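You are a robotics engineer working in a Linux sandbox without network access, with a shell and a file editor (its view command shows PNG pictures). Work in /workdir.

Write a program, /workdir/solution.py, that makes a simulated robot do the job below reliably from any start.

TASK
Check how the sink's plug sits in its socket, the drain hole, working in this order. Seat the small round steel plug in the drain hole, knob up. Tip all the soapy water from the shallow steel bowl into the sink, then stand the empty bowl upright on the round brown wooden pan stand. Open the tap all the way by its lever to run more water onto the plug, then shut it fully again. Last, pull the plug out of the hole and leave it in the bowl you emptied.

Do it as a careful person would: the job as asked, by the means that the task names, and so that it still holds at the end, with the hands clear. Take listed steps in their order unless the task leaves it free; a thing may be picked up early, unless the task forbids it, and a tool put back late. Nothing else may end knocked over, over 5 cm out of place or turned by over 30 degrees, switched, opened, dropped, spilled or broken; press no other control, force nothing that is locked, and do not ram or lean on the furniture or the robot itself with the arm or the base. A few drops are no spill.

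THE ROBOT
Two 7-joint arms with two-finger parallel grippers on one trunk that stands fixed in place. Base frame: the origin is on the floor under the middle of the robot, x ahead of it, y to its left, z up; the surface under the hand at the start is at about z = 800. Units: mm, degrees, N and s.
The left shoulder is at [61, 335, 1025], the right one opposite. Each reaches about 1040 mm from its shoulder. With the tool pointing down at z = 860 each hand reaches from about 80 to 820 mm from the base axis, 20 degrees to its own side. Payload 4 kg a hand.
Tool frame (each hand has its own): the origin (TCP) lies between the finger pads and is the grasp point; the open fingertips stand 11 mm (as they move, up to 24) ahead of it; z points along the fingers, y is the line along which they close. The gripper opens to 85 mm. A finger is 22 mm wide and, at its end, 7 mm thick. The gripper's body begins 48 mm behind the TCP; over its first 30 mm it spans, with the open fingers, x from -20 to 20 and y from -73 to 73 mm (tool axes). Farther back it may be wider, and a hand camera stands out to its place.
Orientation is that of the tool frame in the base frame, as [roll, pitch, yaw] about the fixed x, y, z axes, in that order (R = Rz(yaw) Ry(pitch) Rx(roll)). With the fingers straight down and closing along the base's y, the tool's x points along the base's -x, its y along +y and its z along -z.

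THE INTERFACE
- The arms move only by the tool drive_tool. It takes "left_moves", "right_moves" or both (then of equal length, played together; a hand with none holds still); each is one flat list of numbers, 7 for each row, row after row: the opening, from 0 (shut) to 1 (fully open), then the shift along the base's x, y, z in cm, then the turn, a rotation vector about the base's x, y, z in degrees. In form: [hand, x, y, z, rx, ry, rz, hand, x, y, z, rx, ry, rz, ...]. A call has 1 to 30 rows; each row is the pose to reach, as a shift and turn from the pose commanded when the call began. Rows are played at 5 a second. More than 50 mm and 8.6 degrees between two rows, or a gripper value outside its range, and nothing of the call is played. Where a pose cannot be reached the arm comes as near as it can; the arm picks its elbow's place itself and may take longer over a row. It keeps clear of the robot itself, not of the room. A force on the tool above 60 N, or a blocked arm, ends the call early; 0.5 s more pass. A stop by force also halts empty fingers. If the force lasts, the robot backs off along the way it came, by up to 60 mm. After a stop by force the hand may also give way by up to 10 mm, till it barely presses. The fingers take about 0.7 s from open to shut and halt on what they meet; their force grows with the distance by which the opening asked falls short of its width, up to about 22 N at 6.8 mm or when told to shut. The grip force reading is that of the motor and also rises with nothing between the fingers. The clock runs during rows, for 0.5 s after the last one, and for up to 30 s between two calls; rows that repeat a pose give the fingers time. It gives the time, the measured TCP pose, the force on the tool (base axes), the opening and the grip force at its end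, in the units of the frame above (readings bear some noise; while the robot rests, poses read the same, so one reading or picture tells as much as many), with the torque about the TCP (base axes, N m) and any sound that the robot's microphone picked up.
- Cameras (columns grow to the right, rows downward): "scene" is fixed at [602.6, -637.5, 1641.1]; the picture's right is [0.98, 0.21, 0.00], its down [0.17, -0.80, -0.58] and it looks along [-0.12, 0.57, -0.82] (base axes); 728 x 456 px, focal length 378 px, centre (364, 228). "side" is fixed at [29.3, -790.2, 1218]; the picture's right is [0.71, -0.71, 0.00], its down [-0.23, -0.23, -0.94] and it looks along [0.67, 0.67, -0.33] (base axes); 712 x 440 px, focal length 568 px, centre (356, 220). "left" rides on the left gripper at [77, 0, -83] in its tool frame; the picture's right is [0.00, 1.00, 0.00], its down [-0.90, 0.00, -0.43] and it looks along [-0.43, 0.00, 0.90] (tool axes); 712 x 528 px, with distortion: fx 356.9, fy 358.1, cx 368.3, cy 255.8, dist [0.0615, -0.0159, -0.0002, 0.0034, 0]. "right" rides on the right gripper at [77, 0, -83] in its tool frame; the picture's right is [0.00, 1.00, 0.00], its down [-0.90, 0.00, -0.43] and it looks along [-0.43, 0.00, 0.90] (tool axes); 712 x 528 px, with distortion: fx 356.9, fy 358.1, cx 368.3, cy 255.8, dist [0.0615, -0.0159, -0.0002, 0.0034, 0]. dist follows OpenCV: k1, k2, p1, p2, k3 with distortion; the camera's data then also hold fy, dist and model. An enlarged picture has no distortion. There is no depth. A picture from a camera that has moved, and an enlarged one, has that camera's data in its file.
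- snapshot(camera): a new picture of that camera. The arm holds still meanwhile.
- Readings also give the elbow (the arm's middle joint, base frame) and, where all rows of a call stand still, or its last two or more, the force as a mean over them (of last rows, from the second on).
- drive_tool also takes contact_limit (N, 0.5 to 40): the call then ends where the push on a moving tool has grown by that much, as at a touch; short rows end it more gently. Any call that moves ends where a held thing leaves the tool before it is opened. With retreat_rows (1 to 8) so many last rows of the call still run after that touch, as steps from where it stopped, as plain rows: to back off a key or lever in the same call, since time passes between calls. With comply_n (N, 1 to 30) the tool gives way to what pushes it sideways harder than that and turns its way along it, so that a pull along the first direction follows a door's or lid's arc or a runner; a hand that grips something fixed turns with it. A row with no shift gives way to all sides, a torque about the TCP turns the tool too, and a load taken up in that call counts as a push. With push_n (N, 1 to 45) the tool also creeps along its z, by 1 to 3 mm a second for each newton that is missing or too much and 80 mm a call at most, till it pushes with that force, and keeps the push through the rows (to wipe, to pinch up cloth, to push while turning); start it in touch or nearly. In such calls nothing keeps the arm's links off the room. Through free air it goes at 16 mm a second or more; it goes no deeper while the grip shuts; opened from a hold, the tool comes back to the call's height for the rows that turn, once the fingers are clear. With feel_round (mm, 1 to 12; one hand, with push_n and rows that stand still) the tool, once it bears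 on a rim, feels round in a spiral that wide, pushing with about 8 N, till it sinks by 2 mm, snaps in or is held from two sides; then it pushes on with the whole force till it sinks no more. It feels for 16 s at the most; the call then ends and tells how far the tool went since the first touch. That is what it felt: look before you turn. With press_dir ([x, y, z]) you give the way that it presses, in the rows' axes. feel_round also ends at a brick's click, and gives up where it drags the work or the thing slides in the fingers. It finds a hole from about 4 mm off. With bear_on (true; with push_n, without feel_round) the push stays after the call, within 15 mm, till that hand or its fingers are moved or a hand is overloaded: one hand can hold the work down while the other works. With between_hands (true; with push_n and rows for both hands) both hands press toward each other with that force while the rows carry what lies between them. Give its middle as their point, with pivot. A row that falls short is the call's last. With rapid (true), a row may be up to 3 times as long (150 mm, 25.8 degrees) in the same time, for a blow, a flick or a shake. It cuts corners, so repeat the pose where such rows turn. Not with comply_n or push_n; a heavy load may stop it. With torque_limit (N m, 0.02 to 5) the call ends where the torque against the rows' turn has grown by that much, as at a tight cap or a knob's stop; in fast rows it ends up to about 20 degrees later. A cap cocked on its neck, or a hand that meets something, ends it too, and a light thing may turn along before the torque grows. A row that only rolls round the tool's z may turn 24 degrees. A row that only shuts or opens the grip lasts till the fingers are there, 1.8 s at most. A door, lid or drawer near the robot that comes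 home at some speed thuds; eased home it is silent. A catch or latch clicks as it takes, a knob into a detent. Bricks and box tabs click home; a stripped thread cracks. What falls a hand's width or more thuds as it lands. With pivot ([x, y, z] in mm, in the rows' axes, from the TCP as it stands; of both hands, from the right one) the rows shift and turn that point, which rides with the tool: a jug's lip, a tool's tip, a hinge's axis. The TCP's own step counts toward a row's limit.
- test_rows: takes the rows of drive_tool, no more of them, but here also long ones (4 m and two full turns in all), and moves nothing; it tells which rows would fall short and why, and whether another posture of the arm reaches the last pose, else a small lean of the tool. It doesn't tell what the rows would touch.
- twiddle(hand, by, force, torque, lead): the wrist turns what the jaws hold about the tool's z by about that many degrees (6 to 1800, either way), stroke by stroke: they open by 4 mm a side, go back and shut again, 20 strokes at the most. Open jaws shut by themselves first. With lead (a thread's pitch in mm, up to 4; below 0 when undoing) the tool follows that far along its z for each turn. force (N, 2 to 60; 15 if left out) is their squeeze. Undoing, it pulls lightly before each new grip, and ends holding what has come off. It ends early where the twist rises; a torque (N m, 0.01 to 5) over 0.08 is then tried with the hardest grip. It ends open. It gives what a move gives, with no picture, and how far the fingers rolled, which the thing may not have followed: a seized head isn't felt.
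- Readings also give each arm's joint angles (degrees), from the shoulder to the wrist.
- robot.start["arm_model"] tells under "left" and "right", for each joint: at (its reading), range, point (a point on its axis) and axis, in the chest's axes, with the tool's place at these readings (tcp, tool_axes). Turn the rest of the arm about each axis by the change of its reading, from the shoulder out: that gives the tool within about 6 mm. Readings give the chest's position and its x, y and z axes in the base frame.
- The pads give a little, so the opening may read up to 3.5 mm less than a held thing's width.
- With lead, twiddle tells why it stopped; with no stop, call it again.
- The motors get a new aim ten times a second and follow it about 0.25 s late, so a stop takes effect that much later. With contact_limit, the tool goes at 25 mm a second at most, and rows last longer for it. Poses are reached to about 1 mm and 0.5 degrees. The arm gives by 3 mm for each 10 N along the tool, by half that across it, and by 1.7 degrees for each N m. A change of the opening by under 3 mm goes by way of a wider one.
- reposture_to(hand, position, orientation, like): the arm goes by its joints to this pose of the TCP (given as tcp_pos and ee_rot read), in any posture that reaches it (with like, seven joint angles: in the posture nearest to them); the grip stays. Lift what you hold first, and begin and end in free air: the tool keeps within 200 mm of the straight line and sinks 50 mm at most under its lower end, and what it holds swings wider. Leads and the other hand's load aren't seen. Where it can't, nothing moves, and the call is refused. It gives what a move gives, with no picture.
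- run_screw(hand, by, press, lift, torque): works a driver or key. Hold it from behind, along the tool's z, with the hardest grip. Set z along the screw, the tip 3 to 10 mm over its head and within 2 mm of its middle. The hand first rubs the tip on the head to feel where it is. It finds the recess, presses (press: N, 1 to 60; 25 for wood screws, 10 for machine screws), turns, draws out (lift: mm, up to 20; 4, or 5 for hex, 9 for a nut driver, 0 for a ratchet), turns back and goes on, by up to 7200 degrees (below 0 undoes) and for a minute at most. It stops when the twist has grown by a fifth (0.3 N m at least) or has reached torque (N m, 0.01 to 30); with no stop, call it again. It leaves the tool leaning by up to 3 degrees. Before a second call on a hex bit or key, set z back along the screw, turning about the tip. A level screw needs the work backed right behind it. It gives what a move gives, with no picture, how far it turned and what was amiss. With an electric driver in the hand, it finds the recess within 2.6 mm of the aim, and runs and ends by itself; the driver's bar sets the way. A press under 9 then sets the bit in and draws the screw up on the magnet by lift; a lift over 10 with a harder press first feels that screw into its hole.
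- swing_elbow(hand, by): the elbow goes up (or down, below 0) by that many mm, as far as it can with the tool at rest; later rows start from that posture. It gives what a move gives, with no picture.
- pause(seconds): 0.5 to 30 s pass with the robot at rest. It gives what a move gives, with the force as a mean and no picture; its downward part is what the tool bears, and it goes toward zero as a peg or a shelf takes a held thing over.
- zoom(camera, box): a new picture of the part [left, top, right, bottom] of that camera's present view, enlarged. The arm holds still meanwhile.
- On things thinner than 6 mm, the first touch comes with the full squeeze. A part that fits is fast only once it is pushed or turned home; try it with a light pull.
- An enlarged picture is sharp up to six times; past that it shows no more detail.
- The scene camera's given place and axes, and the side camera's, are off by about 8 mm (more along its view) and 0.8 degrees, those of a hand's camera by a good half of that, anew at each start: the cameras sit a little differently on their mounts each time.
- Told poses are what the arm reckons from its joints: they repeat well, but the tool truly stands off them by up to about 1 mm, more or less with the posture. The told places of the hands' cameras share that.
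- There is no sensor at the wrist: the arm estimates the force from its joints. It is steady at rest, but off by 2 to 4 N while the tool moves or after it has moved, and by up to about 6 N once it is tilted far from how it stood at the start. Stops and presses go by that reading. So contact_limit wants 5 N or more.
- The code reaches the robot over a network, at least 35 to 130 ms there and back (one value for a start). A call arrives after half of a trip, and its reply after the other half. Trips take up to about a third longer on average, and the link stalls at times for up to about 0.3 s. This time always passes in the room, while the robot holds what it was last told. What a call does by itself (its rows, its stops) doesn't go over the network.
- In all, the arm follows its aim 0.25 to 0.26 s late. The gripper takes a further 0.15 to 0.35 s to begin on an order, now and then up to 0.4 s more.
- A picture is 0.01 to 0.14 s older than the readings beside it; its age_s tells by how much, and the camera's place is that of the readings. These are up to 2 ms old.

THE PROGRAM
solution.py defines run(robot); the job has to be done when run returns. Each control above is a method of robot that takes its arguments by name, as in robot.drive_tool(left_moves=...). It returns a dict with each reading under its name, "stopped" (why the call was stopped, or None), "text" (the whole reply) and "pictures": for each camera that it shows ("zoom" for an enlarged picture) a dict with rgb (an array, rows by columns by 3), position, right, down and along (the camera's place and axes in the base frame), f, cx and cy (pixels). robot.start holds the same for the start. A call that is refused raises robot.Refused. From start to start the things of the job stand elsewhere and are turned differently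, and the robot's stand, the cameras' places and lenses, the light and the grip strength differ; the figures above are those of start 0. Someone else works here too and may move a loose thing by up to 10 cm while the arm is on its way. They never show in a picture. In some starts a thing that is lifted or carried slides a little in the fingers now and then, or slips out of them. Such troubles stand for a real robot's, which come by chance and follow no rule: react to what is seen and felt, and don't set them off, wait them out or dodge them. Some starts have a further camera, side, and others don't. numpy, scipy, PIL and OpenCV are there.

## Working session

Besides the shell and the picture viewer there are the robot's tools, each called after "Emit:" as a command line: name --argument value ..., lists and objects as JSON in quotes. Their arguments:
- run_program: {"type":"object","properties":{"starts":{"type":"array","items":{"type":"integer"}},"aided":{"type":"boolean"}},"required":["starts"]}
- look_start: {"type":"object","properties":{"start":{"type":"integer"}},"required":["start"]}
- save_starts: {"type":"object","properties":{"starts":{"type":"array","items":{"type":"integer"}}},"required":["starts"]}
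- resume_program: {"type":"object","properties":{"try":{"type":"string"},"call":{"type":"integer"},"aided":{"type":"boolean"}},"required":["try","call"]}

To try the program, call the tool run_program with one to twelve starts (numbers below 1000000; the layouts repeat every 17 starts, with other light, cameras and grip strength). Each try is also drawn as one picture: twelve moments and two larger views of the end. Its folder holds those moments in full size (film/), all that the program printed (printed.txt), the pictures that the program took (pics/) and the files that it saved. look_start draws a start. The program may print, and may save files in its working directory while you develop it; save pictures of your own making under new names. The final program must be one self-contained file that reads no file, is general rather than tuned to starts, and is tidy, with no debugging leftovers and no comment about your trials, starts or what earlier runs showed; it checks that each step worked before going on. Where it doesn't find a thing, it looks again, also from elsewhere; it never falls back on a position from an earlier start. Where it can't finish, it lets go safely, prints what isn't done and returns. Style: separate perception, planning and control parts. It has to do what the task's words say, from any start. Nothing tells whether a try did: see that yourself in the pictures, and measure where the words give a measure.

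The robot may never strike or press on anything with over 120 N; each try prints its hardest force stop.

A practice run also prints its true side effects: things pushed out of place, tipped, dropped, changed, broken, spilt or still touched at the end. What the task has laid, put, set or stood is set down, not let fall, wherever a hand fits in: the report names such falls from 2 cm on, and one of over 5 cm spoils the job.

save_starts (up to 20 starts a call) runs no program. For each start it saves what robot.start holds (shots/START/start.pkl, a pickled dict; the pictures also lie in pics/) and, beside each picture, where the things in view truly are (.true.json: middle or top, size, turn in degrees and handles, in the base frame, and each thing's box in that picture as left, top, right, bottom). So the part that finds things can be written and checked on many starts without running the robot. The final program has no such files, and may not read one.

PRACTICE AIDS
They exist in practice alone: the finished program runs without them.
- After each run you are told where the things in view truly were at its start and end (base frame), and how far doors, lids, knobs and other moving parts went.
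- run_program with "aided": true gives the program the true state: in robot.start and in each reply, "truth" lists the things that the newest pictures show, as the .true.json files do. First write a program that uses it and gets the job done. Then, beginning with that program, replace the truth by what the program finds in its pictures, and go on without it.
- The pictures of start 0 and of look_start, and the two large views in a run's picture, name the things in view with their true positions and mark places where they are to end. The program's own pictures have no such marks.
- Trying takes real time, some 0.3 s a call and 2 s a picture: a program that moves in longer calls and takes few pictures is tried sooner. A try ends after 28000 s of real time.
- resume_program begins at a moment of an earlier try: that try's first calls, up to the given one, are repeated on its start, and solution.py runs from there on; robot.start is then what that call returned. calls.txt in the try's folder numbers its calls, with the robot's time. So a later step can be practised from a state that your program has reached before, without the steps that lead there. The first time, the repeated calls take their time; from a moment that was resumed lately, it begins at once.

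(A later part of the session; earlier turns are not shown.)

```bash
cd /workdir; cat src/0_head.py src/2_plan.py
```

```text
"""Sink plug check: seat the plug, tip the bowl out, run the tap, put the plug in the bowl.

Parts: geometry helpers, perception (pictures -> places), planning (places -> poses that
the arms can follow), control (poses -> robot calls) and the job itself.
Lengths are in mm and angles in degrees, in the robot's base frame unless said otherwise.
"""
import copy
from dataclasses import dataclass
from itertools import chain, cycle

import cv2
import numpy as np
from scipy.optimize import least_squares
from scipy.spatial.transform import Rotation

# ======================================================================================
# Sizes of the things
# ======================================================================================

COUNTER_Z = 800.0                       # nominal height; the sink survey refines it

# The sink with its tap, in the sink's frame: origin on the drain, x towards the wall.
SINK_DEPTH = 170.0
SINK_RIM = (255.0, 268.0)               # half sizes of the outer edge
BASIN_MIDDLE_X, BASIN_HALF = -34.0, (185.0, 229.0)
DRAIN_RING_R, DRAIN_FLANGE_R = 28.5, 45.5
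LEVER_PIVOT = np.array([205.0, -46.0, 222.0])
LEVER_HANDLE = np.array([205.0, -65.0, 306.0])
LEVER_SPLAY = 3.5                       # the rod leans away from the spout by this angle
LEVER_TRAVEL = 40.0
SPOUT_OUTLET = np.array([15.0, 0.0, 390.0])
SPOUT_ARC_R, SPOUT_ARC_Z = 95.0, 422.0
COUNTER_FRONT_X, BACK_WALL_X, SIDE_WALL_Y = -335.0, 273.0, 487.0
SHELF_CORNER = np.array([80.0, -490.0, 690.0])
NEXT_COUNTER = ((-540.0, 70.0), (-680.0, 330.0))    # beyond each y, things may stand this tall

PLUG_R, PLUG_TOP_R, PLUG_H = 33.5, 27.0, 9.0
KNOB_R, KNOB_Z = 10.0, 22.5
BOWL_R, BOWL_FOOT_R, BOWL_H, BOWL_FLOOR = 82.0, 72.0, 59.0, 4.0
BOWL_FLARE = 8.0
STAND_R, STAND_H = 72.0, 13.0
BOTTLE_R, BOTTLE_H = 46.0, 225.0

HANDS = ("left", "right")
FULL_OPENING = 85.0
UP = np.array([0.0, 0.0, 1.0])


class Trouble(Exception):
    """A step cannot be done or did not work."""


# ======================================================================================
# Geometry helpers
# ======================================================================================

def turn(x=0.0, y=0.0, z=0.0):
    """Rotation matrix of a rotation vector."""
    return cv2.Rodrigues(np.radians([float(x), float(y), float(z)]))[0]


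def turn_between(a, b):
    """Rotation vector that takes orientation a to orientation b."""
    return Rotation.from_matrix(b @ a.T).as_rotvec(degrees=True)


def length(v):
    return float(np.linalg.norm(v))


def flat_distance(a, b):
    return length((np.asarray(a) - b)[:2])


@dataclass(frozen=True, eq=False)
class Pose:
    p: np.ndarray
    R: np.ndarray

    def __matmul__(self, other):
        return Pose(self.to_world(other.p), self.R @ other.R)

    def to_world(self, points):
        return np.asarray(points, float) @ self.R.T + self.p

    def to_local(self, points):
        return (np.asarray(points, float) - self.p) @ self.R

    def inverse(self):
        return Pose(-self.p @ self.R, self.R.T)

    def shifted(self, shift):
        return Pose(self.p + shift, self.R)

    def raised(self, height):
        return self.shifted(UP * height)

    def turned(self, rotation, pivot):
        return Pose(pivot + rotation @ (self.p - pivot), rotation @ self.R)

    def towards(self, other, share):
        return Pose(self.p + (other.p - self.p) * share,
                    turn(*(turn_between(self.R, other.R) * share)) @ self.R)


# ======================================================================================
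# Planning
# ======================================================================================

KNOB_IN_TOOL = np.array([-4.0, 0.0, 16.0])      # where the knob lies between the pads
PLUG_LEAN = 36.0
BOWL_LEAN = 30.0                        # puts the pads' diagonal upright on the bowl's wall
LEVER_LEAN = 52.0
POUR_TILT = 100.0
POUR_PLACES = (-55.0, -40.0, -20.0, -70.0)     # along the basin's edge
CARRY_HEIGHT = 25.0                     # things are carried low, so that a slip does no harm
STAND_CLEARANCE = 45.0                  # leaves room for a bowl that has slid down in the fingers
LIFT_HEIGHT = 16.0
SAFE_MARGIN = 5.0                       # a way with less room than this is not chosen
SWING_MARGIN = 15.0                     # the same for moves by the joints
AMPLE_MARGIN = 30.0                     # more room than this is no better
GOOD_ENOUGH = 52.0                      # a rating at which the search for a better way ends
SWIVELS = (0.0, 30.0, -30.0, 60.0, -60.0)
ELBOW_SLACK = 20.0                      # the robot picks the elbow's place itself, about this near to the model's
STRAIGHT_WRIST = 18.0                   # with the wrist bent less than this, the elbow strays farther
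UPRIGHT_ARM = 4.0                       # with the upper arm this near to upright, the shoulder's angles are a toss-up

# The hand as spheres in the tool frame: x, y, z, radius.
HAND_SPHERES = np.array(
    [[0, 0, z, 39] for z in (-105, -140, -175, -210, -245)]
    + [[0, 0, -309, 58], [0, 0, -70, 24], [84, 0, -96, 19], [55, 0, -113, 12], [-38, 0, -100, 27]]
    + [[x, s * y, z, r] for s in (-1, 1)
       for x, y, z, r in ((60, 27, -149, 23), (0, 50, -64, 20), (0, 40, -28, 16), (0, 26, 2, 13))],
    float)
# For each sphere of the upper arm, the forearm and the hand: how much it goes along with the elbow.
ELBOW_SHARE = np.r_[np.linspace(0.0, 1.0, 8)[1:], np.linspace(1.0, 0.0, 7)[1:], np.zeros(len(HAND_SPHERES))]


def hand_axes(heading, lean):
    """Fingers leaning from straight down towards a heading, the camera on the upper side."""
    return turn(z=heading) @ turn(y=-lean) @ np.diag([1.0, -1.0, -1.0])


def bearing(v):
    return float(np.degrees(np.arctan2(v[1], v[0])))


def knob_grip(plug_foot, heading):
    axes = hand_axes(heading, PLUG_LEAN)
    return Pose(plug_foot + UP * KNOB_Z - axes @ KNOB_IN_TOOL, axes)


def plug_way(plug_foot, heading, slant):
    """The way down to the knob: far, near, just above, there. A slant way ducks under the spout."""
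    grip, back = knob_grip(plug_foot, heading), -slant * turn(z=heading)[:, 0]
    return [grip.shifted(85.0 * back + 205.0 * UP), grip.shifted(35.0 * back + 70.0 * UP), grip.raised(25.0), grip]


def rim_grip(side, sag=0.0):
    """The tool in the frame of a bowl: origin in the rim's middle, x the way it will pour.

    A lifted bowl sags in the fingers; the hand makes up for that.
    """
    return Pose(np.array([-2.0, -side * (BOWL_R - 6.0), -22.0]),
                turn(x=side * (BOWL_FLARE + sag)) @ hand_axes(0.0, BOWL_LEAN))


def bowl_grip(bowl_foot, heading, side, sag=0.0):
    return bowl_frame(bowl_foot + UP * BOWL_H, heading) @ rim_grip(side, sag)


def bowl_frame(rim_middle, heading):
    return Pose(np.asarray(rim_middle, float), turn(z=heading))


def pour_way(sink, side, x, sag):
    """Tool poses that tip the bowl over the basin's edge, at x along it.

    As long as it is full the bowl stays low over the counter, where it has not far to fall.
    """
    edge = np.array([x, side * BASIN_HALF[1], SINK_DEPTH])
    level = bowl_frame(edge + [0.0, side * 25.0, CARRY_HEIGHT + BOWL_H], -90.0 * side)
    return [sink @ level.turned(turn(x=side * POUR_TILT * share), edge).shifted(
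        share * np.array([0.0, -side * 15.0, 20.0])) @ rim_grip(side, sag) for share in np.linspace(0.0, 1.0, 7)]


def way_out_of_basin(sink, side, foot):
    """Places for the bowl's foot that lead from the basin's floor to above its edge, clear of the spout."""
    return [foot + UP * 40.0] + [sink.to_world([-80.0, side * 110.0, z]) for z in (40.0, SINK_DEPTH + CARRY_HEIGHT)]


def way_into_bowl(start, bowl_foot, heading):
    """Tool poses that take the held plug over the bowl's rim: beside it, above its middle, on its floor."""
    grip = knob_grip(bowl_foot + UP * BOWL_FLOOR, heading)
    above = grip.raised(BOWL_H + CARRY_HEIGHT)
    away = (start.p - above.p) * [1, 1, 0]
    if length(away) > BOWL_R:
        away *= (BOWL_R + PLUG_R + 20.0) / length(away)
    return [above.shifted(away), above, grip]


def bowl_place(sink, stand):
    """Where the bowl's foot goes on the stand: in the middle, unless the rim would meet the wall."""
    place = sink.to_local(stand) + UP * STAND_H
    place[0] = min(place[0], BACK_WALL_X - BOWL_R - 5.0)
    return sink.to_world(place)


def lever_grip(sink, heading, angle):
    """The tool holding the lever's rod when the lever is opened by this angle."""
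    axes = turn(x=LEVER_SPLAY) @ hand_axes(heading, LEVER_LEAN)
    shut = Pose(LEVER_HANDLE - 6.0 * axes[:, 2], axes)
    return sink @ shut.turned(turn(y=-angle), LEVER_PIVOT)


def camera_over(place, height, heading, lean=25.0):
    """The tool pose whose camera looks at a place from this height."""
    axes = hand_axes(heading, lean)
    sight = axes @ np.array([-0.43, 0.0, 0.90])
    camera = np.asarray(place, float) + sight * height / sight[2]
    return Pose(camera - axes @ np.array([77.0, 0.0, -83.0]), axes)


def subdivide(start, waypoints, step, angle):
    """Poses along straight lines through the waypoints, at most step and angle apart."""
    poses = []
    for goal in waypoints:
        count = int(np.ceil(max(length(goal.p - start.p) / step,
                                length(turn_between(start.R, goal.R)) / angle, 1e-6)))
        poses += [start.towards(goal, k / count) for k in range(1, count + 1)]
        start = goal
    return poses


class Kinematics:
    """An arm's joints, from the model that the robot gives."""

    REACH_UNIT = 300.0                  # mm that weigh as much as a radian
    LIMIT_ZONE = 16.0                   # this near to a joint's limit, the robot moves the others instead
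    UPPER_ARM_TILT, UPPER_ARM_ROLL, ELBOW, WRIST_BEND = 1, 2, 3, 5

    def __init__(self, start, hand):
        model = start["arm_model"][hand]
        chest = Pose(np.array(start["chest position"], float), np.array(start["chest axes"], float).T)
        self.home = np.array(model["at"], float)
        self.low, self.high = np.array(model["range"], float).T
        self.points = chest.to_world(model["point"])
        axes = np.array(model["axis"], float) @ chest.R.T
        self.axes = axes / np.linalg.norm(axes, axis=1, keepdims=True)
        self.tool = chest @ Pose(np.array(model["tcp"], float), np.array(model["tool_axes"], float).T)
        self.shoulder = self.points[1]

    def forward(self, joints):
        """The tool's pose, with a point on each joint's axis and the axes."""
        R, p, points, axes = np.eye(3), np.zeros(3), [], []
        for point, axis, angle in zip(self.points, self.axes, joints - self.home):
            points.append(R @ point + p)
            axes.append(R @ axis)
            step = turn(*(axis * angle))
            p, R = p + R @ (point - step @ point), R @ step
        return Pose(p, R) @ self.tool, np.array(points), np.array(axes)

    def solve(self, joints, goal, rounds, fixed=None):
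        """Joints for a pose by least motion, as the robot picks them; None if out of reach."""
        for _ in range(rounds):
            tool, points, axes = self.forward(joints)
            error = np.r_[(goal.p - tool.p) / self.REACH_UNIT, np.radians(turn_between(tool.R, goal.R))]
            if length(error) < 2e-3:
                return joints
            jacobian = np.vstack([np.cross(axes, tool.p - points).T / self.REACH_UNIT, axes.T])
            ease = np.where(np.arange(len(joints)) == fixed, 0.0, 1.0)
            change = self._least_motion(jacobian, ease, error)
            tight = np.where(change > 0.0, self.high - joints, joints - self.low) < self.LIMIT_ZONE
            if tight.any():
                change = self._least_motion(jacobian, np.where(tight, 0.03, 1.0) * ease, error)
            joints = np.clip(joints + change * min(1.0, 20.0 / (np.abs(change).max() + 1e-9)), self.low, self.high)
        return None

    @staticmethod
    def _least_motion(jacobian, ease, error):
        eased = jacobian * ease
        return np.degrees(eased.T @ np.linalg.solve(eased @ jacobian.T + 1e-4 * np.eye(6), error))

    def follow(self, joints, poses):
        """The postures along a row of close poses; None if one is out of reach."""
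        postures = []
        for pose in poses:
            joints = self.solve(joints, pose, 6)
            if joints is None:
                return None
            postures.append(joints)
        return postures

    def posture(self, goal, swivel):
        """Joints for a pose with the elbow up and swung aside by this roll of the upper arm."""
        for roll in (0.0, 110.0, -110.0):
            seed = np.array([0.8 * swivel, 25.0, swivel, 95.0, 0.0, 55.0, roll])
            joints = self.solve(seed, goal, 25, fixed=self.UPPER_ARM_ROLL)
            if joints is not None:
                return joints
        return None

    def joint_room(self, joints):
        """Degrees to the nearest joint limit or the stretched elbow."""
        return min(np.min(joints - self.low), np.min(self.high - joints), joints[self.ELBOW] - 15.0)

    def spheres(self, joints):
        tool, points, _ = self.forward(joints)
        shoulder, elbow, wrist = points[1], points[self.ELBOW], points[self.WRIST_BEND]
        return np.vstack([np.c_[np.linspace(shoulder, elbow, 8)[1:], np.linspace(54.0, 72.0, 7)],
                          np.c_[np.linspace(elbow, wrist, 7)[1:], np.linspace(64.0, 50.0, 6)],
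                          np.c_[tool.to_world(HAND_SPHERES[:, :3]), HAND_SPHERES[:, 3]]])


class Room:
    """What an arm must keep clear of: counter, basin, walls, shelf, tap and loose things."""

    def __init__(self, sink):
        self.sink = sink
        self.loose = {}
        arc = np.linspace(0.0, np.pi, 21)
        column_x = LEVER_PIVOT[0]
        self.tap = np.vstack([
            [[column_x, 0.0, z, 24.0] for z in np.arange(SINK_DEPTH, 265.0, 15.0)],
            [[column_x, 0.0, z, 13.0] for z in np.arange(270.0, SPOUT_ARC_Z, 15.0)],
            [[column_x + SPOUT_ARC_R * (np.cos(a) - 1), 0.0, SPOUT_ARC_Z + SPOUT_ARC_R * np.sin(a), 13.0]
             for a in arc],
            [[SPOUT_OUTLET[0], 0.0, z, 14.0] for z in np.arange(SPOUT_OUTLET[2], SPOUT_ARC_Z, 12.0)]])

    def put(self, name, foot, radius, height, hollow=False):
        """Note an upright round thing that stands in the way."""
        self.loose[name] = (np.asarray(foot, float), radius, height, hollow)

    def remove(self, name):
        self.loose.pop(name, None)

    def clearances(self, spheres, other_arm, ignore=()):
        """The gap between each sphere and the nearest obstacle."""
        centres, radii = spheres[:, :3], spheres[:, 3]
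        local = self.sink.to_local(centres)
        x, y, z = local.T
        corner = 50.0
        outside = np.abs(np.c_[x - BASIN_MIDDLE_X, y]) - (np.array(BASIN_HALF) - 10.0 - corner)
        to_basin_wall = corner - np.linalg.norm(np.maximum(outside, 0.0), axis=1)
        beside = np.maximum(np.maximum(to_basin_wall, COUNTER_FRONT_X - x), 0.0)
        above = z - SINK_DEPTH
        gaps = [np.where(beside > 0, np.hypot(beside, np.maximum(above, 0.0)), above), z,
                BACK_WALL_X - x, SIDE_WALL_Y - y,
                np.linalg.norm(np.maximum((local - SHELF_CORNER) * [-1, 1, -1], 0.0), axis=1),
                *(np.hypot(np.maximum(y - edge, 0.0), np.maximum(above - height, 0.0)) for edge, height in NEXT_COUNTER),
                self._to_spheres(local, self.tap), self._to_spheres(centres, other_arm) - 20.0]
        for name, (foot, radius, height, hollow) in self.loose.items():
            if name not in ignore:
                out = np.linalg.norm((centres - foot)[:, :2], axis=1) - radius
                out = np.abs(out) if hollow else np.maximum(out, 0.0)
                gaps.append(np.hypot(out, np.maximum(centres[:, 2] - foot[2] - height, 0.0)))
        return np.min(gaps, axis=0) - radii

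    @staticmethod
    def _to_spheres(points, spheres):
        return np.min(np.linalg.norm(points[:, None] - spheres[:, :3], axis=2) - spheres[:, 3], axis=1)


class Planner:
    """Rehearses an arm's ways on its model, and picks the one with the most room."""

    def __init__(self, arms, room):
        self.arms, self.room = arms, room
        self.last_start, self.bad_starts = None, []

    def note_dead_end(self):
        """The way that was last set out on did not work out; others are preferred from now on."""
        if self.last_start is not None:
            self.bad_starts.append(self.last_start)

    def rate(self, arm, waypoints, ignore=(), swing=None, least=SAFE_MARGIN):
        """How much room a way has, around the arm and in its joints; -inf if it is unsafe.

        It begins where the arm is. With swing, the arm gets to the first waypoint by moving its
        joints straight to these angles.
        """
        model, swung, start = arm.model, [], arm.pose
        if swing is not None:
            swung, start, waypoints = list(np.linspace(arm.joints, swing, 20)), waypoints[0], waypoints[1:]
        led = model.follow(arm.joints if swing is None else swing, [start, *subdivide(start, waypoints, 30.0, 7.0)])
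        if led is None:
            return -np.inf
        straightness = np.maximum(1.0 - np.abs(np.array(led)[1:, model.WRIST_BEND]) / STRAIGHT_WRIST, 0.0)
        straying = ELBOW_SLACK + np.minimum(12.0 * np.cumsum(np.r_[0.0, straightness]), 35.0)
        slack = np.outer(np.r_[np.zeros(len(swung)), straying], ELBOW_SHARE)

        other = next(a for a in self.arms.values() if a is not arm)
        obstacle = other.model.spheres(other.joints)
        gaps = np.array([self.room.clearances(model.spheres(q), obstacle, () if k < len(swung) else ignore)
                         for k, q in enumerate(swung + led)])
        joint_room = np.array([2.0 * model.joint_room(q) for q in swung + led])
        margins = np.minimum(np.min(gaps - slack, axis=1), joint_room)
        needed = np.r_[np.full(len(swung), SWING_MARGIN), np.full(len(led), least)]
        if np.any(margins < np.minimum(needed, margins[0] - 1.0)):
            return -np.inf
        comfort = np.minimum(np.min(gaps - 2.0 * slack, axis=1), np.minimum(joint_room, AMPLE_MARGIN))
        return float(comfort[1:].min() + comfort.mean() - 15.0 * straightness.max(initial=0.0))

    def is_clear(self, arm, waypoints, ignore=()):
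        return np.isfinite(self.rate(arm, waypoints, ignore, least=0.0))

    def choose(self, arm, options, way_of, ignore=()):
        """The option whose way, from where the tool is, has the most room. Earlier ones are preferred."""
        return self._best([(0.5 * rank, option) for rank, option in enumerate(options)],
                          lambda option: self.rate(arm, way_of(option), ignore))

    def choose_with_posture(self, arm, options, way_of, ignore=()):
        """Likewise, with the pose and the joint angles in which to begin the way."""
        starts = {}

        def rate(choice):
            start, *rest = way_of(choice[0])
            joints = arm.model.posture(start, choice[1])
            if rest and joints is not None and abs(joints[arm.model.UPPER_ARM_TILT]) < UPRIGHT_ARM:
                start = start.raised(80.0)
                joints = arm.model.posture(start, choice[1])
            if joints is None:
                return -np.inf
            starts[choice] = start, joints
            dead_ends = sum(np.abs(joints - bad).max() < 10.0 for bad in self.bad_starts)
            return self.rate(arm, [start, *rest], ignore, joints) - 20.0 * dead_ends

        choice = self._best([(0.5 * rank + abs(swivel) / 20.0, (option, swivel))
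                             for rank, option in enumerate(options) for swivel in SWIVELS], rate)
        self.last_start = starts[choice][1]
        return choice[0], *starts[choice]

    @staticmethod
    def _best(priced_options, rate):
        best, best_score = None, -np.inf
        for price, option in sorted(priced_options, key=lambda entry: entry[0]):
            if best_score >= GOOD_ENOUGH - price:
                break
            score = rate(option) - price
            if score > best_score:
                best, best_score = option, score
        if best is None:
            raise Trouble("the arm has no safe way there")
        return best


def headings_near(heading, spread=135.0, step=15.0):
    offsets = sorted(np.arange(-spread, spread + 1.0, step), key=abs)
    return [heading + offset for offset in offsets]
```

```bash
cd /workdir; cat src/3_control.py; sed -n 1,290p src/4_job.py
```

```text
# ======================================================================================
# Control
# ======================================================================================

ROWS_PER_SECOND, MAX_ROWS = 5, 30
JOINT_SPEED = 42.0                      # faster than this, the robot swings the elbow as it likes
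SWING_STEP = 28.0                       # longer moves by the joints do not keep to a straight course


class Link:
    """The robot, with its latest readings."""

    def __init__(self, robot):
        self.robot = robot
        self.readings = dict(robot.start)

    def call(self, tool, **arguments):
        try:
            reply = getattr(self.robot, tool)(**arguments)
        except self.robot.Refused as refusal:
            raise Trouble(f"{tool} was refused: {refusal}") from refusal
        self.readings.update(reply)
        return reply


class Arm:
    """Smooth moves, guarded moves, the grip and the camera of one arm."""

    def __init__(self, link, hand):
        self.link, self.hand = link, hand
        self.side = 1.0 if hand == "left" else -1.0
        self.model = Kinematics(link.robot.start, hand)
        self.opening = min(self.width, FULL_OPENING)
        self.mount = NO_SHIFT

    def _read(self, name):
        return np.array(self.link.readings[f"{self.hand}_{name}"], float)

    @property
    def pose(self):
        return Pose(self._read("tcp_pos"),
                    Rotation.from_euler("xyz", self._read("ee_rot"), degrees=True).as_matrix())

    @property
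    def joints(self):
        return self._read("joint angles")

    @property
    def width(self):
        return float(self._read("grip_width"))

    def look(self):
        picture = self.link.call("snapshot", camera=self.hand)["pictures"][self.hand]
        return View(picture, self.mount, self.pose, self.width)

    def weigh(self, seconds=1.0):
        """The downward force on the resting tool."""
        self.link.call("pause", seconds=seconds)
        return -float(self._read("wrist_force")[2])

    def play(self, poses, **options):
        """One row for each pose. Returns why the robot stopped early, or None."""
        for first in range(0, len(poses), MAX_ROWS):
            start, rows = self.pose, []
            for pose in poses[first:first + MAX_ROWS]:
                rows += [self.opening / FULL_OPENING, *((pose.p - start.p) / 10.0), *turn_between(start.R, pose.R)]
            reply = self.link.call("drive_tool", **{f"{self.hand}_moves": [float(v) for v in rows]}, **options)
            if reply["stopped"]:
                return reply["stopped"]
        return None

    def glide(self, waypoints, speed, turn_rate):
        """Move through waypoints, easing in and out. Returns why it stopped early, or None."""
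        poses = [self.pose, *subdivide(self.pose, waypoints, 15.0, 3.5)]
        spans = np.array([max(length(b.p - a.p) / speed, length(turn_between(a.R, b.R)) / turn_rate, 1e-3)
                          for a, b in zip(poses, poses[1:])])
        postures = self.model.follow(self.joints, poses)
        if postures is not None:
            spans = np.maximum(spans, np.abs(np.diff(postures, axis=0)).max(axis=1) / JOINT_SPEED)
        marks = np.r_[0.0, np.cumsum(spans)]
        count = max(2, int(np.ceil(marks[-1] * ROWS_PER_SECOND * np.pi / 2.0)))
        legs = int(np.ceil(count / (MAX_ROWS - 1)))
        eased = (1.0 - np.cos(np.linspace(0.0, np.pi, int(np.ceil(count / legs)) + 1)[1:])) / 2.0
        for leg in range(legs):
            rows = []
            for moment in marks[-1] * (leg + eased) / legs:
                k = min(int(np.searchsorted(marks, moment)), len(spans)) - 1
                rows.append(poses[k].towards(poses[k + 1], (moment - marks[k]) / spans[k]))
            stopped = self.play(rows + rows[-1:])
            if stopped:
                return stopped
        return None

    def press(self, waypoints, force):
        """Creep through waypoints until something pushes back. True if it was stopped."""
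        return self.play(subdivide(self.pose, waypoints, 3.5, 2.0), contact_limit=force) is not None

    def grip(self, opening):
        self.opening = opening
        self.play([self.pose])

    def swing(self, pose, joints):
        """Go to a pose along a straight course of the joints. Returns why it stopped early, or None."""
        count = int(np.ceil(max(np.abs(joints - self.joints).max(), 1.0) / SWING_STEP))
        postures = np.linspace(self.joints, joints, count + 1)[1:]
        for posture, goal in zip(postures, [self.model.forward(q)[0] for q in postures[:-1]] + [pose]):
            angles = Rotation.from_matrix(goal.R).as_euler("xyz", degrees=True)
            stopped = self.link.call("reposture_to", hand=self.hand, position=goal.p.tolist(),
                                     orientation=angles.tolist(), like=posture.tolist())["stopped"]
            if stopped:
                return stopped
        return None


TOUCH, LEVER_STOP = 8.0, 15.0           # N at which a guarded move ends


@dataclass(frozen=True)
class Hold:
    """How the fingers take a thing."""
    name: str
    opening: float
    least: float                        # widths between which they hold it
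    most: float
    short: float                        # how far short of the grip pose they may come to bear


KNOB = Hold("plug", 44.0, 14.0, 26.0, 4.0)
RIM = Hold("bowl", 36.0, 2.0, 14.0, 14.0)
ROD = Hold("lever", 40.0, 7.0, 17.0, 4.0)


class Hands:
    """Moves that are rehearsed first and checked afterwards, and the care for what is held."""

    def __init__(self, robot):
        link = Link(robot)
        self.arms = {hand: Arm(link, hand) for hand in HANDS}
        self.room = Room(sink_pose([620.0, 0.0, COUNTER_Z - SINK_DEPTH, 0.0]))
        self.planner = Planner(self.arms, self.room)
        self.active = None              # the arm that is away from its rest pose
        self.held, self.trail = None, []

    def arm_for(self, place):
        return self.arms["left" if self.room.sink.to_local(place)[1] > 0.0 else "right"]

    def both(self, first):
        return [first, *(arm for arm in self.arms.values() if arm is not first)]

    def move(self, arm, waypoints, speed=180.0, turn_rate=38.0, ignore=()):
        if not self.planner.is_clear(arm, waypoints, ignore):
            self.planner.note_dead_end()
            raise Trouble("the way ahead is not clear")
        if self.held:
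            self.trail += [arm.pose, *waypoints[:-1]]
        stopped = arm.glide(waypoints, speed, turn_rate)
        self.check_hold(arm)
        if stopped or length(arm.pose.p - waypoints[-1].p) > 10.0:
            self.planner.note_dead_end()
            raise Trouble(f"the {arm.hand} arm fell short ({stopped})")

    def move_by_best(self, arm, options, way_of, legs, ignore=(), **pace):
        """Choose among ways, and go the first legs of it. Returns the option."""
        try:
            option = self.planner.choose(arm, options, way_of, ignore)
        except Trouble:
            self.planner.note_dead_end()
            raise
        self.move(arm, way_of(option)[:legs], ignore=ignore, **pace)
        return option

    def swing(self, arm, options, way_of, ignore=()):
        """Choose among ways, and swing the empty hand to where it begins. Returns the option."""
        option, start, joints = self.planner.choose_with_posture(arm, options, way_of, ignore)
        stopped = arm.swing(start, joints)
        if stopped:
            raise Trouble(f"the {arm.hand} arm fell short ({stopped})")
        return option

    def set_out(self, arm, options, way_of, ignore=()):
        """Swing an arm out to work; the other one rests meanwhile."""
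        if self.active not in (None, arm):
            self.rest(self.active)
        try:
            return self.swing(arm, options, way_of, ignore)
        except Trouble:
            if self.active is None:
                raise
            self.rest(arm)
            return self.swing(arm, options, way_of, ignore)
        finally:
            self.active = arm

    def rest_pose(self, arm):
        """High beside the basin, the camera looking down on that side of the counter."""
        return camera_over(self.room.sink.to_world([-70.0, arm.side * 290.0, SINK_DEPTH]), 440.0, -arm.side * 5.0)

    def rest(self, arm):
        """Go to the rest pose, first backing out of wherever the hand is if need be."""
        goal = self.rest_pose(arm)
        if length(arm.pose.p - goal.p) > 5.0 or length(turn_between(arm.pose.R, goal.R)) > 2.0:
            for _ in range(5):
                try:
                    self.swing(arm, [goal], lambda pose: [pose])
                    break
                except Trouble:
                    self.back_off(arm)
            else:
                raise Trouble(f"the {arm.hand} arm cannot get clear")
        if arm.width < FULL_OPENING - 5.0:
            arm.grip(FULL_OPENING)
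        if self.active is arm:
            self.active = None

    def back_off(self, arm, distance=70.0):
        pose = arm.pose
        back, aside = -pose.R[:, 2], np.array([0.0, arm.side, 0.0])
        ways = [UP, back, (UP + aside) / 1.4, (back + aside) / 1.4, aside, np.array([-1.0, 0.0, 0.0])]
        self.move_by_best(arm, range(len(ways)), lambda k: [pose.shifted(ways[k] * distance)], 1,
                          ignore=("bowl",), speed=100.0)

    def take(self, arm, grip, hold):
        """Creep to a grip pose and close the fingers on a thing."""
        if not self.planner.is_clear(arm, [grip], ignore=(hold.name,)):
            self.planner.note_dead_end()
            raise Trouble(f"the way to the {hold.name} is not clear")
        if arm.press([grip], TOUCH + 2.0) and length(arm.pose.p - grip.p) > hold.short:
            raise Trouble(f"the fingers met something on their way to the {hold.name}")
        arm.grip(0.0)
        if not hold.least < arm.width < hold.most:
            arm.grip(hold.opening)
            raise Trouble(f"the fingers missed the {hold.name}")
        self.held, self.trail = hold, []

    def check_hold(self, arm):
        if self.held and arm.width < self.held.least:
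            name = self.held.name
            self.release(arm)
            raise Trouble(f"the {name} slipped out of the fingers")

    def release(self, arm):
        hold, self.held = self.held, None
        arm.grip(hold.opening)

    def set_down(self, arm, grip):
        """Lower what is held until it bears, and let go. It may have slid down in the fingers."""
        touched_at = np.inf
        for _ in range(4):
            touched = arm.press([grip.raised(-18.0)], TOUCH)
            self.check_hold(arm)
            height = arm.pose.p[2] - grip.p[2]
            if not touched:
                raise Trouble(f"there is nothing under the {self.held.name}")
            if height < 4.0 or height > touched_at - 2.0:
                break
            touched_at = height
        self.release(arm)

    def clear_away(self):
        """Take what is held back to where it came from, let go, and rest the arm."""
        arm = self.active
        if arm is None:
            return
        if self.held in (KNOB, RIM) and self.trail:
            home, *trail = self.trail
            passed = int(np.argmin([length(pose.p - arm.pose.p) for pose in trail])) + 1 if trail else 0
            if passed:
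                arm.glide(trail[:passed][::-1], 80.0, 20.0)
            arm.press([Pose(arm.pose.p, home.R).raised(-300.0)], TOUCH)
        if self.held:
            self.release(arm)
        self.back_off(arm)
        self.rest(arm)


# ======================================================================================
# The job
# ======================================================================================

ATTEMPTS = 8
SEATED = 2.0                            # how near the plug is brought to the drain's middle
ON_STAND = 14.0                         # how far the bowl may be from its place on the stand
FULL_SAG, EMPTY_SAG = 5.0, 3.5          # how far the bowl hangs down from the fingers, in degrees
WATER_WEIGHT = 2.0                      # N; the least that the tipped bowl should have lost


class Job:
    """The steps. Each looks at how things stand, acts, and raises Trouble unless it worked."""

    def __init__(self, robot):
        self.hands = Hands(robot)
        self.arms, self.room = self.hands.arms, self.hands.room
        self.sink_views = [(hand, View(robot.start["pictures"][hand], NO_SHIFT, arm.pose, arm.width))
                           for hand, arm in self.arms.items()]
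        self.survey_headings = cycle((53.0, 45.0, 61.0))
        self.bowl = self.bowl_home = self.stand = None
        self.bowl_is_empty = self.bowl_is_set = self.tap_was_open = False
        self.lever_angle = 0.0

    @property
    def sink(self):
        return self.room.sink

    # ---- looking around ----

    def survey(self):
        """Find the sink, and by it how the hands' cameras sit."""
        self.place_sink_roughly()
        for arm in self.arms.values():
            self.hands.rest(arm)
            self.sink_views.append((arm.hand, arm.look()))
        if not self.place_sink_roughly():
            raise Trouble("the sink is nowhere to be seen")
        finger_views, heading = [], next(self.survey_headings)
        for arm in self.arms.values():
            self.hands.set_out(arm, headings_near(-arm.side * heading, 15.0),
                               lambda h: [camera_over(self.sink.p, 440.0, h, lean=45.0)])
            finger_views.append((arm.hand, arm.look()))
            self.hands.rest(arm)
        self.sink_views += finger_views
        result = survey_sink(self.sink_views, finger_views, self.sink.p)
        if result is None:
            raise Trouble("the pictures of the sink do not agree")
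        self.room.sink, mounts = result
        for hand, arm in self.arms.items():
            arm.mount = mounts[hand]

    def place_sink_roughly(self):
        drain = rough_sink([view for _, view in self.sink_views[-4:]])
        if drain is not None:
            self.room.sink = sink_pose([*drain, 0.0])
        return drain is not None

    def rest_view(self, arm):
        self.hands.rest(arm)
        view = arm.look()
        bottle = bottle_on_counter(view, self.sink)
        if bottle is not None:
            self.room.put("bottle", bottle, BOTTLE_R, BOTTLE_H)
        return view

    def rest_views(self, arm):
        yield self.rest_view(arm)

    def views_over(self, arm, places, height=400.0):
        """Views from above these places, as far as the arm gets there."""
        for place in places:
            try:
                self.hands.set_out(arm, headings_near(0.0, 90.0, 30.0), lambda h: [camera_over(place, height, h)])
            except Trouble:
                continue
            yield arm.look()

    def counter_views(self, arm):
        spots = [(-230.0, 330.0, SINK_DEPTH), (60.0, 340.0, SINK_DEPTH), (-80.0, 440.0, SINK_DEPTH)]
        return self.views_over(arm, self.sink.to_world(np.array(spots) * [1, arm.side, 1]))

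    def basin_views(self, arm):
        spots = [(-150.0, 130.0, 0.0), (0.0, 160.0, 0.0), (-110.0, 20.0, 0.0)]
        return self.views_over(arm, self.sink.to_world(np.array(spots) * [1, arm.side, 1]))

    def drain_views(self, arm):
        self.hands.set_out(arm, self.drain_headings(arm), lambda heading: plug_way(self.sink.p, heading, 1.0))
        yield arm.look()

    def bowl_views(self, arm):
        return self.views_over(arm, [] if self.bowl is None else [self.bowl], 290.0)

    def drain_headings(self, arm):
        return headings_near(bearing(self.sink.p - arm.model.shoulder) - 5.0 * arm.side, 30.0, 10.0)

    def look_for(self, name, find, first_arm, *sources):
        """Go through these kinds of views, with one hand and then with the other, until a thing is found."""
        for arm in self.hands.both(first_arm):
            for view in chain.from_iterable(source(arm) for source in sources):
                place = find(view)
                if place is not None:
                    return place
        raise Trouble(f"the {name} is nowhere to be seen")

    # ---- the plug ----

    def spot_plug(self, view):
        plug = plug_anywhere(view, self.sink, self.bowl if self.bowl_is_empty else None)
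        if plug is None and self.tap_was_open and is_close(view, self.sink.p) and drain_state(view, self.sink) == "covered":
            return self.sink.p          # soapy water hides the plug, and stands only while the plug is in
        return plug

    def take_plug(self, arm, plug, onward):
        """Go to the plug, following it if it is moved, and lift it by its knob.

        onward gives, from the way down, the poses that are to follow. Returns the way down.
        """
        for _ in range(4):
            facing = bearing(plug - arm.model.shoulder) - 5.0 * arm.side
            options = [(heading, slant) for heading in headings_near(facing, 165.0) for slant in (1.0, 0.0)]
            option = self.hands.set_out(arm, options, lambda o: plug_way(plug, *o) + onward(plug_way(plug, *o)))
            far, near, *_ = plug_way(plug, *option)
            arm.opening = KNOB.opening
            self.hands.move(arm, [near])
            seen = self.spot_plug(arm.look())
            if seen is not None and length(seen - plug) < 12.0:
```

```bash
cd /workdir; sed -n 290,570p src/4_job.py
```

```text
            if seen is not None and length(seen - plug) < 12.0:
                return self.lift_plug(arm, seen, option)
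            self.hands.move(arm, [far])
            plug = self.spot_plug(arm.look()) if seen is None else seen
            if plug is None:
                break
        raise Trouble("the plug is no longer where it was")

    def lift_plug(self, arm, plug, option):
        way = plug_way(plug, *option)
        self.hands.move(arm, [way[2]], speed=90.0)
        self.hands.take(arm, way[3], KNOB)
        self.hands.move(arm, [way[2]], speed=50.0)
        return way

    def seat_plug(self):
        plug = self.look_for("plug", self.spot_plug, self.arms["left"],
                             self.rest_views, self.drain_views, self.counter_views, self.basin_views)
        arm, aim = self.hands.arm_for(plug), self.sink.p
        headings, first = self.drain_headings(arm), 2 if in_basin(self.sink, plug) else 0

        def onward(way):
            least_turn = min(headings, key=lambda h: length(turn_between(way[2].R, hand_axes(h, PLUG_LEAN))))
            return [way[2], *plug_way(aim, least_turn, 1.0)[first:]]

        self.take_plug(arm, plug, onward)
        heading = self.hands.move_by_best(arm, headings, lambda h: plug_way(aim, h, 1.0)[first:], -1, speed=150.0)
        across = turn(z=heading)[:, 1]
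        for tolerance in (SEATED, SEATED, 1.5 * SEATED, 2.0 * SEATED):
            far, near, above, grip = plug_way(aim, heading, 1.0)
            self.hands.move(arm, [grip.raised(LIFT_HEIGHT)], speed=50.0)
            self.hands.set_down(arm, grip)
            self.hands.move(arm, [above, near], speed=90.0)
            view = arm.look()
            plug, drain = plug_on_drain(view, self.sink), drain_middle(view, self.sink)
            if plug is None:
                raise Trouble("the plug is not on the drain")
            if flat_distance(plug, drain) < tolerance:
                self.hands.move(arm, [far])
                return self.hands.rest(arm)
            # The closing fingers centre the plug across, whatever the camera says.
            aim = drain + across * np.dot(aim - plug, across)
            self.lift_plug(arm, plug, (heading, 1.0))
        raise Trouble("the plug does not come to sit in the middle of the drain")

    def keep_plug_seated(self):
        if drain_state(self.rest_view(self.arms["left"]), self.sink) == "open":
            self.seat_plug()

    def stow_plug(self):
        self.place_bowl()
        arm = self.hands.arm_for(self.bowl)
        plug = self.look_for("plug", self.spot_plug, arm,
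                             self.drain_views, self.rest_views, self.bowl_views, self.basin_views, self.counter_views)
        legs = 3 if in_basin(self.sink, plug) else 1
        way = self.take_plug(arm, plug, lambda down: down[-2::-1][:legs])
        way_up = way[-2::-1][:legs]
        heading = self.hands.move_by_best(arm, headings_near(-10.0 * arm.side, 90.0),
                                          lambda h: way_up + way_into_bowl(way_up[-1], self.bowl, h), -1, speed=160.0)
        bowl = bowl_at(arm.look(), places_around(self.bowl, 130.0, 5.0))
        if bowl is not None:
            self.note_bowl(bowl)
        _, above, grip = way_into_bowl(arm.pose, self.bowl, heading)
        self.hands.move(arm, [above, grip.raised(LIFT_HEIGHT)], speed=100.0)
        self.hands.set_down(arm, grip)
        self.hands.move(arm, [grip.raised(140.0)], speed=120.0)
        if plug_in_bowl(arm.look(), self.bowl) is None:
            raise Trouble("the plug is not in the bowl")

    # ---- the bowl ----

    def spot_bowl(self, view):
        return bowl_at(view, bowl_places(self.sink, self.stand))

    def note_bowl(self, bowl):
        self.bowl = bowl
        self.room.put("bowl", bowl, BOWL_R, BOWL_H, hollow=True)

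    def find_bowl(self):
        self.note_bowl(self.look_for("bowl", self.spot_bowl, self.arms["right"],
                                     self.rest_views, self.bowl_views, self.counter_views, self.basin_views))
        if in_basin(self.sink, self.bowl):
            self.bowl_is_empty = False
        elif self.bowl_home is None:
            self.bowl_home = self.bowl

    def find_stand(self):
        """Look for the stand, unless the bowl covers the place where it was seen."""
        arm = self.hands.arm_for(self.bowl)
        if self.stand is not None and flat_distance(self.stand, self.bowl) < BOWL_R + STAND_R:
            self.check_stand(self.rest_view(arm))
        else:
            self.stand = self.look_for("stand", lambda view: stand_at(view, counter_places(self.sink, 5.0)), arm,
                                       self.rest_views, self.counter_views)

    def check_stand(self, view):
        stand = stand_beside_bowl(view, self.sink, self.bowl)
        if stand is not None and flat_distance(stand, self.stand) > ON_STAND:
            self.stand = stand

    def take_bowl(self, arm, sag, onward):
        """Go to the bowl, following it if it is moved, and lift it by its wall.

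        onward gives, from the heading of the grip, the poses that are to follow. Returns that heading.
        """
        def whole_way(heading, height=195.0):
            grip = bowl_grip(self.bowl, heading, arm.side)
            return [grip.raised(height), grip, grip.raised(LIFT_HEIGHT), *onward(heading)]

        for _ in range(4):
            first = -arm.side * (20.0 if self.bowl_is_empty else 75.0)
            heading = self.hands.set_out(arm, headings_near(first, 165.0), whole_way, ignore=("bowl",))
            planned, high = self.bowl, arm.pose
            arm.opening = RIM.opening
            self.hands.move(arm, [bowl_grip(planned, heading, arm.side).raised(100.0)])
            seen = self.spot_bowl(arm.look())
            if seen is not None and length(seen - planned) < 15.0:
                self.note_bowl(seen)
                heading = self.hands.move_by_best(arm, headings_near(heading, 45.0), lambda h: whole_way(h, 60.0), 1,
                                                  ignore=("bowl",), speed=90.0)
                self.hands.take(arm, bowl_grip(seen, heading, arm.side), RIM)
                self.room.remove("bowl")
                self.bowl_is_set = False
                self.hands.move(arm, [bowl_grip(seen, heading, arm.side, sag).raised(LIFT_HEIGHT)], 20.0, 6.0)
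                return heading
            self.hands.move(arm, [high], ignore=("bowl",))
            seen = self.spot_bowl(arm.look()) if seen is None else seen
            if seen is None:
                break
            self.note_bowl(seen)
        raise Trouble("the bowl is no longer where it was")

    def put_bowl(self, arm, place, sag, height, headings):
        """Carry the held bowl low to a place, set it down and look at it. Returns the view."""
        def way_of(heading):
            grip = bowl_grip(place, heading, arm.side, sag)
            above = grip.raised(height)
            return [arm.pose.raised(max(above.p[2] - arm.pose.p[2], 0.0)), above, grip]

        heading = self.hands.move_by_best(arm, headings, way_of, -1, speed=130.0, turn_rate=30.0)
        self.hands.set_down(arm, way_of(heading)[-1])
        self.note_bowl(place)
        self.hands.move(arm, [arm.pose.raised(160.0)], speed=100.0, ignore=("bowl",))
        view = arm.look()
        bowl = self.spot_bowl(view)
        if bowl is None:
            raise Trouble("the bowl does not stand where it was set")
        self.note_bowl(bowl)
        return view

    def fetch_bowl_from_basin(self):
        """Bring a bowl that fell into the basin back to its first place on the counter."""
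        arm = self.hands.arm_for(self.bowl_home)

        def way_out(heading):
            return [bowl_grip(foot, heading, arm.side, FULL_SAG)
                    for foot in way_out_of_basin(self.sink, arm.side, self.bowl)]

        heading = self.take_bowl(arm, FULL_SAG, way_out)
        self.hands.move(arm, way_out(heading), speed=120.0)
        self.put_bowl(arm, self.bowl_home, FULL_SAG, CARRY_HEIGHT, headings_near(heading, 90.0))

    def pour(self, arm):
        """Lift the bowl and tip it out over the basin; it should come back lighter."""
        def way_of(x):
            return pour_way(self.sink, arm.side, x, FULL_SAG)

        self.take_bowl(arm, FULL_SAG, lambda _: way_of(POUR_PLACES[0]))
        way = way_of(self.hands.move_by_best(arm, POUR_PLACES, way_of, 1, speed=100.0, turn_rate=20.0))
        full = arm.weigh()
        for _ in range(2):
            self.hands.move(arm, way[1:], turn_rate=27.0)
            arm.weigh(1.0)
            self.hands.move(arm, way[-2::-1])
            if full - arm.weigh() > WATER_WEIGHT:
                break
        self.bowl_is_empty = True

    def place_bowl(self):
        """See to it that the bowl is empty and stands on the stand."""
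        for _ in range(4):
            self.find_bowl()
            if in_basin(self.sink, self.bowl) and self.bowl_home is not None:
                self.fetch_bowl_from_basin()
            self.find_stand()
            arm, place = self.hands.arm_for(self.bowl), bowl_place(self.sink, self.stand)
            if self.bowl_is_set and flat_distance(self.bowl, place) < ON_STAND:
                return
            if self.bowl_is_empty:
                self.take_bowl(arm, EMPTY_SAG, lambda _: [])
            else:
                self.keep_plug_seated()
                self.pour(arm)
            self.check_stand(self.put_bowl(arm, place, EMPTY_SAG, STAND_CLEARANCE, headings_near(-20.0 * arm.side, 90.0)))
            self.bowl_is_set = True
        raise Trouble("the bowl does not come to stand on the middle of the stand")

    # ---- the tap ----

    def run_tap(self):
        arm, watcher = self.arms["right"], self.arms["left"]

        def way_of(heading):
            grip = lever_grip(self.sink, heading, self.lever_angle)
            return ([grip.shifted(-grip.R[:, 2] * back) for back in (130.0, 35.0, 0.0)]
                    + [lever_grip(self.sink, heading, angle) for angle in (20.0, 45.0, 20.0, 0.0)])

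        if not self.tap_was_open:
            self.keep_plug_seated()
        heading = self.hands.set_out(arm, [35.0, 40.0, 30.0, 25.0, 20.0], way_of)
        arm.opening = ROD.opening
        _, near, grip, *_ = way_of(heading)
        self.hands.move(arm, [near], speed=110.0)
        self.hands.take(arm, grip, ROD)
        try:
            if not self.tap_was_open:
                self.tap_was_open = self.turn_lever(arm, heading, LEVER_TRAVEL)
            running = stream_fit(watcher.look(), self.sink)
        finally:
            is_shut = self.hands.held is ROD and self.turn_lever(arm, heading, 0.0)
        self.hands.release(arm)
        self.hands.move(arm, [arm.pose.shifted(-arm.pose.R[:, 2] * 130.0)], speed=90.0)
        self.hands.rest(arm)
        if not self.tap_was_open:
            raise Trouble("the lever did not go all the way")
        if not is_shut or stream_fit(watcher.look(), self.sink) > max(0.6 * running, 0.3):
            raise Trouble("the tap is not shut")

    def turn_lever(self, arm, heading, goal):
        """Turn the held lever against its stop at this end. True if it got there.

        The stop is felt or, with a weak grip, shows by the hand getting well ahead of the rod.
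        """
        sign = 1.0 if goal > 0.0 else -1.0
        shut = lever_grip(self.sink, heading, 0.0)

        def hand_angle():
            return -float((self.sink.R.T @ turn_between(shut.R, arm.pose.R))[1])

        def arc(end):
            return [lever_grip(self.sink, heading, angle) for angle in np.linspace(hand_angle(), end, 6)[1:]]

        try:
            self.hands.move(arm, arc(goal - 2.0 * sign), turn_rate=28.0)
            for _ in range(3):
                touched = arm.press(arc(goal + 12.0 * sign), LEVER_STOP)
                self.hands.check_hold(arm)
                if sign * (hand_angle() - goal) > (1.0 if touched else 10.0):
                    return True
            return False
        finally:
            self.lever_angle = float(np.clip(hand_angle() - 3.0 * sign, 0.0, LEVER_TRAVEL))


def run(robot):
    job = Job(robot)
    steps = [("find the sink", job.survey),
             ("seat the plug in the drain", job.seat_plug),
             ("tip the bowl out and stand it on the pan stand", job.place_bowl),
             ("open the tap fully and shut it again", job.run_tap),
             ("pull the plug and leave it in the bowl", job.stow_plug),
             ("leave the bowl on the pan stand, the hands clear", job.place_bowl)]
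    failures = 0
    while steps and failures < ATTEMPTS:
        name, step = steps[0]
        try:
            step()
        except Trouble as trouble:
            failures += 1
            print(f"Trouble in the step '{name}': {trouble}")
            try:
                job.hands.clear_away()
            except Trouble as further:
                print(f"While getting clear: {further}")
        else:
            steps, failures = steps[1:], 0
    print("Not done: " + "; ".join(name for name, _ in steps) if steps else "The job is done.")
```

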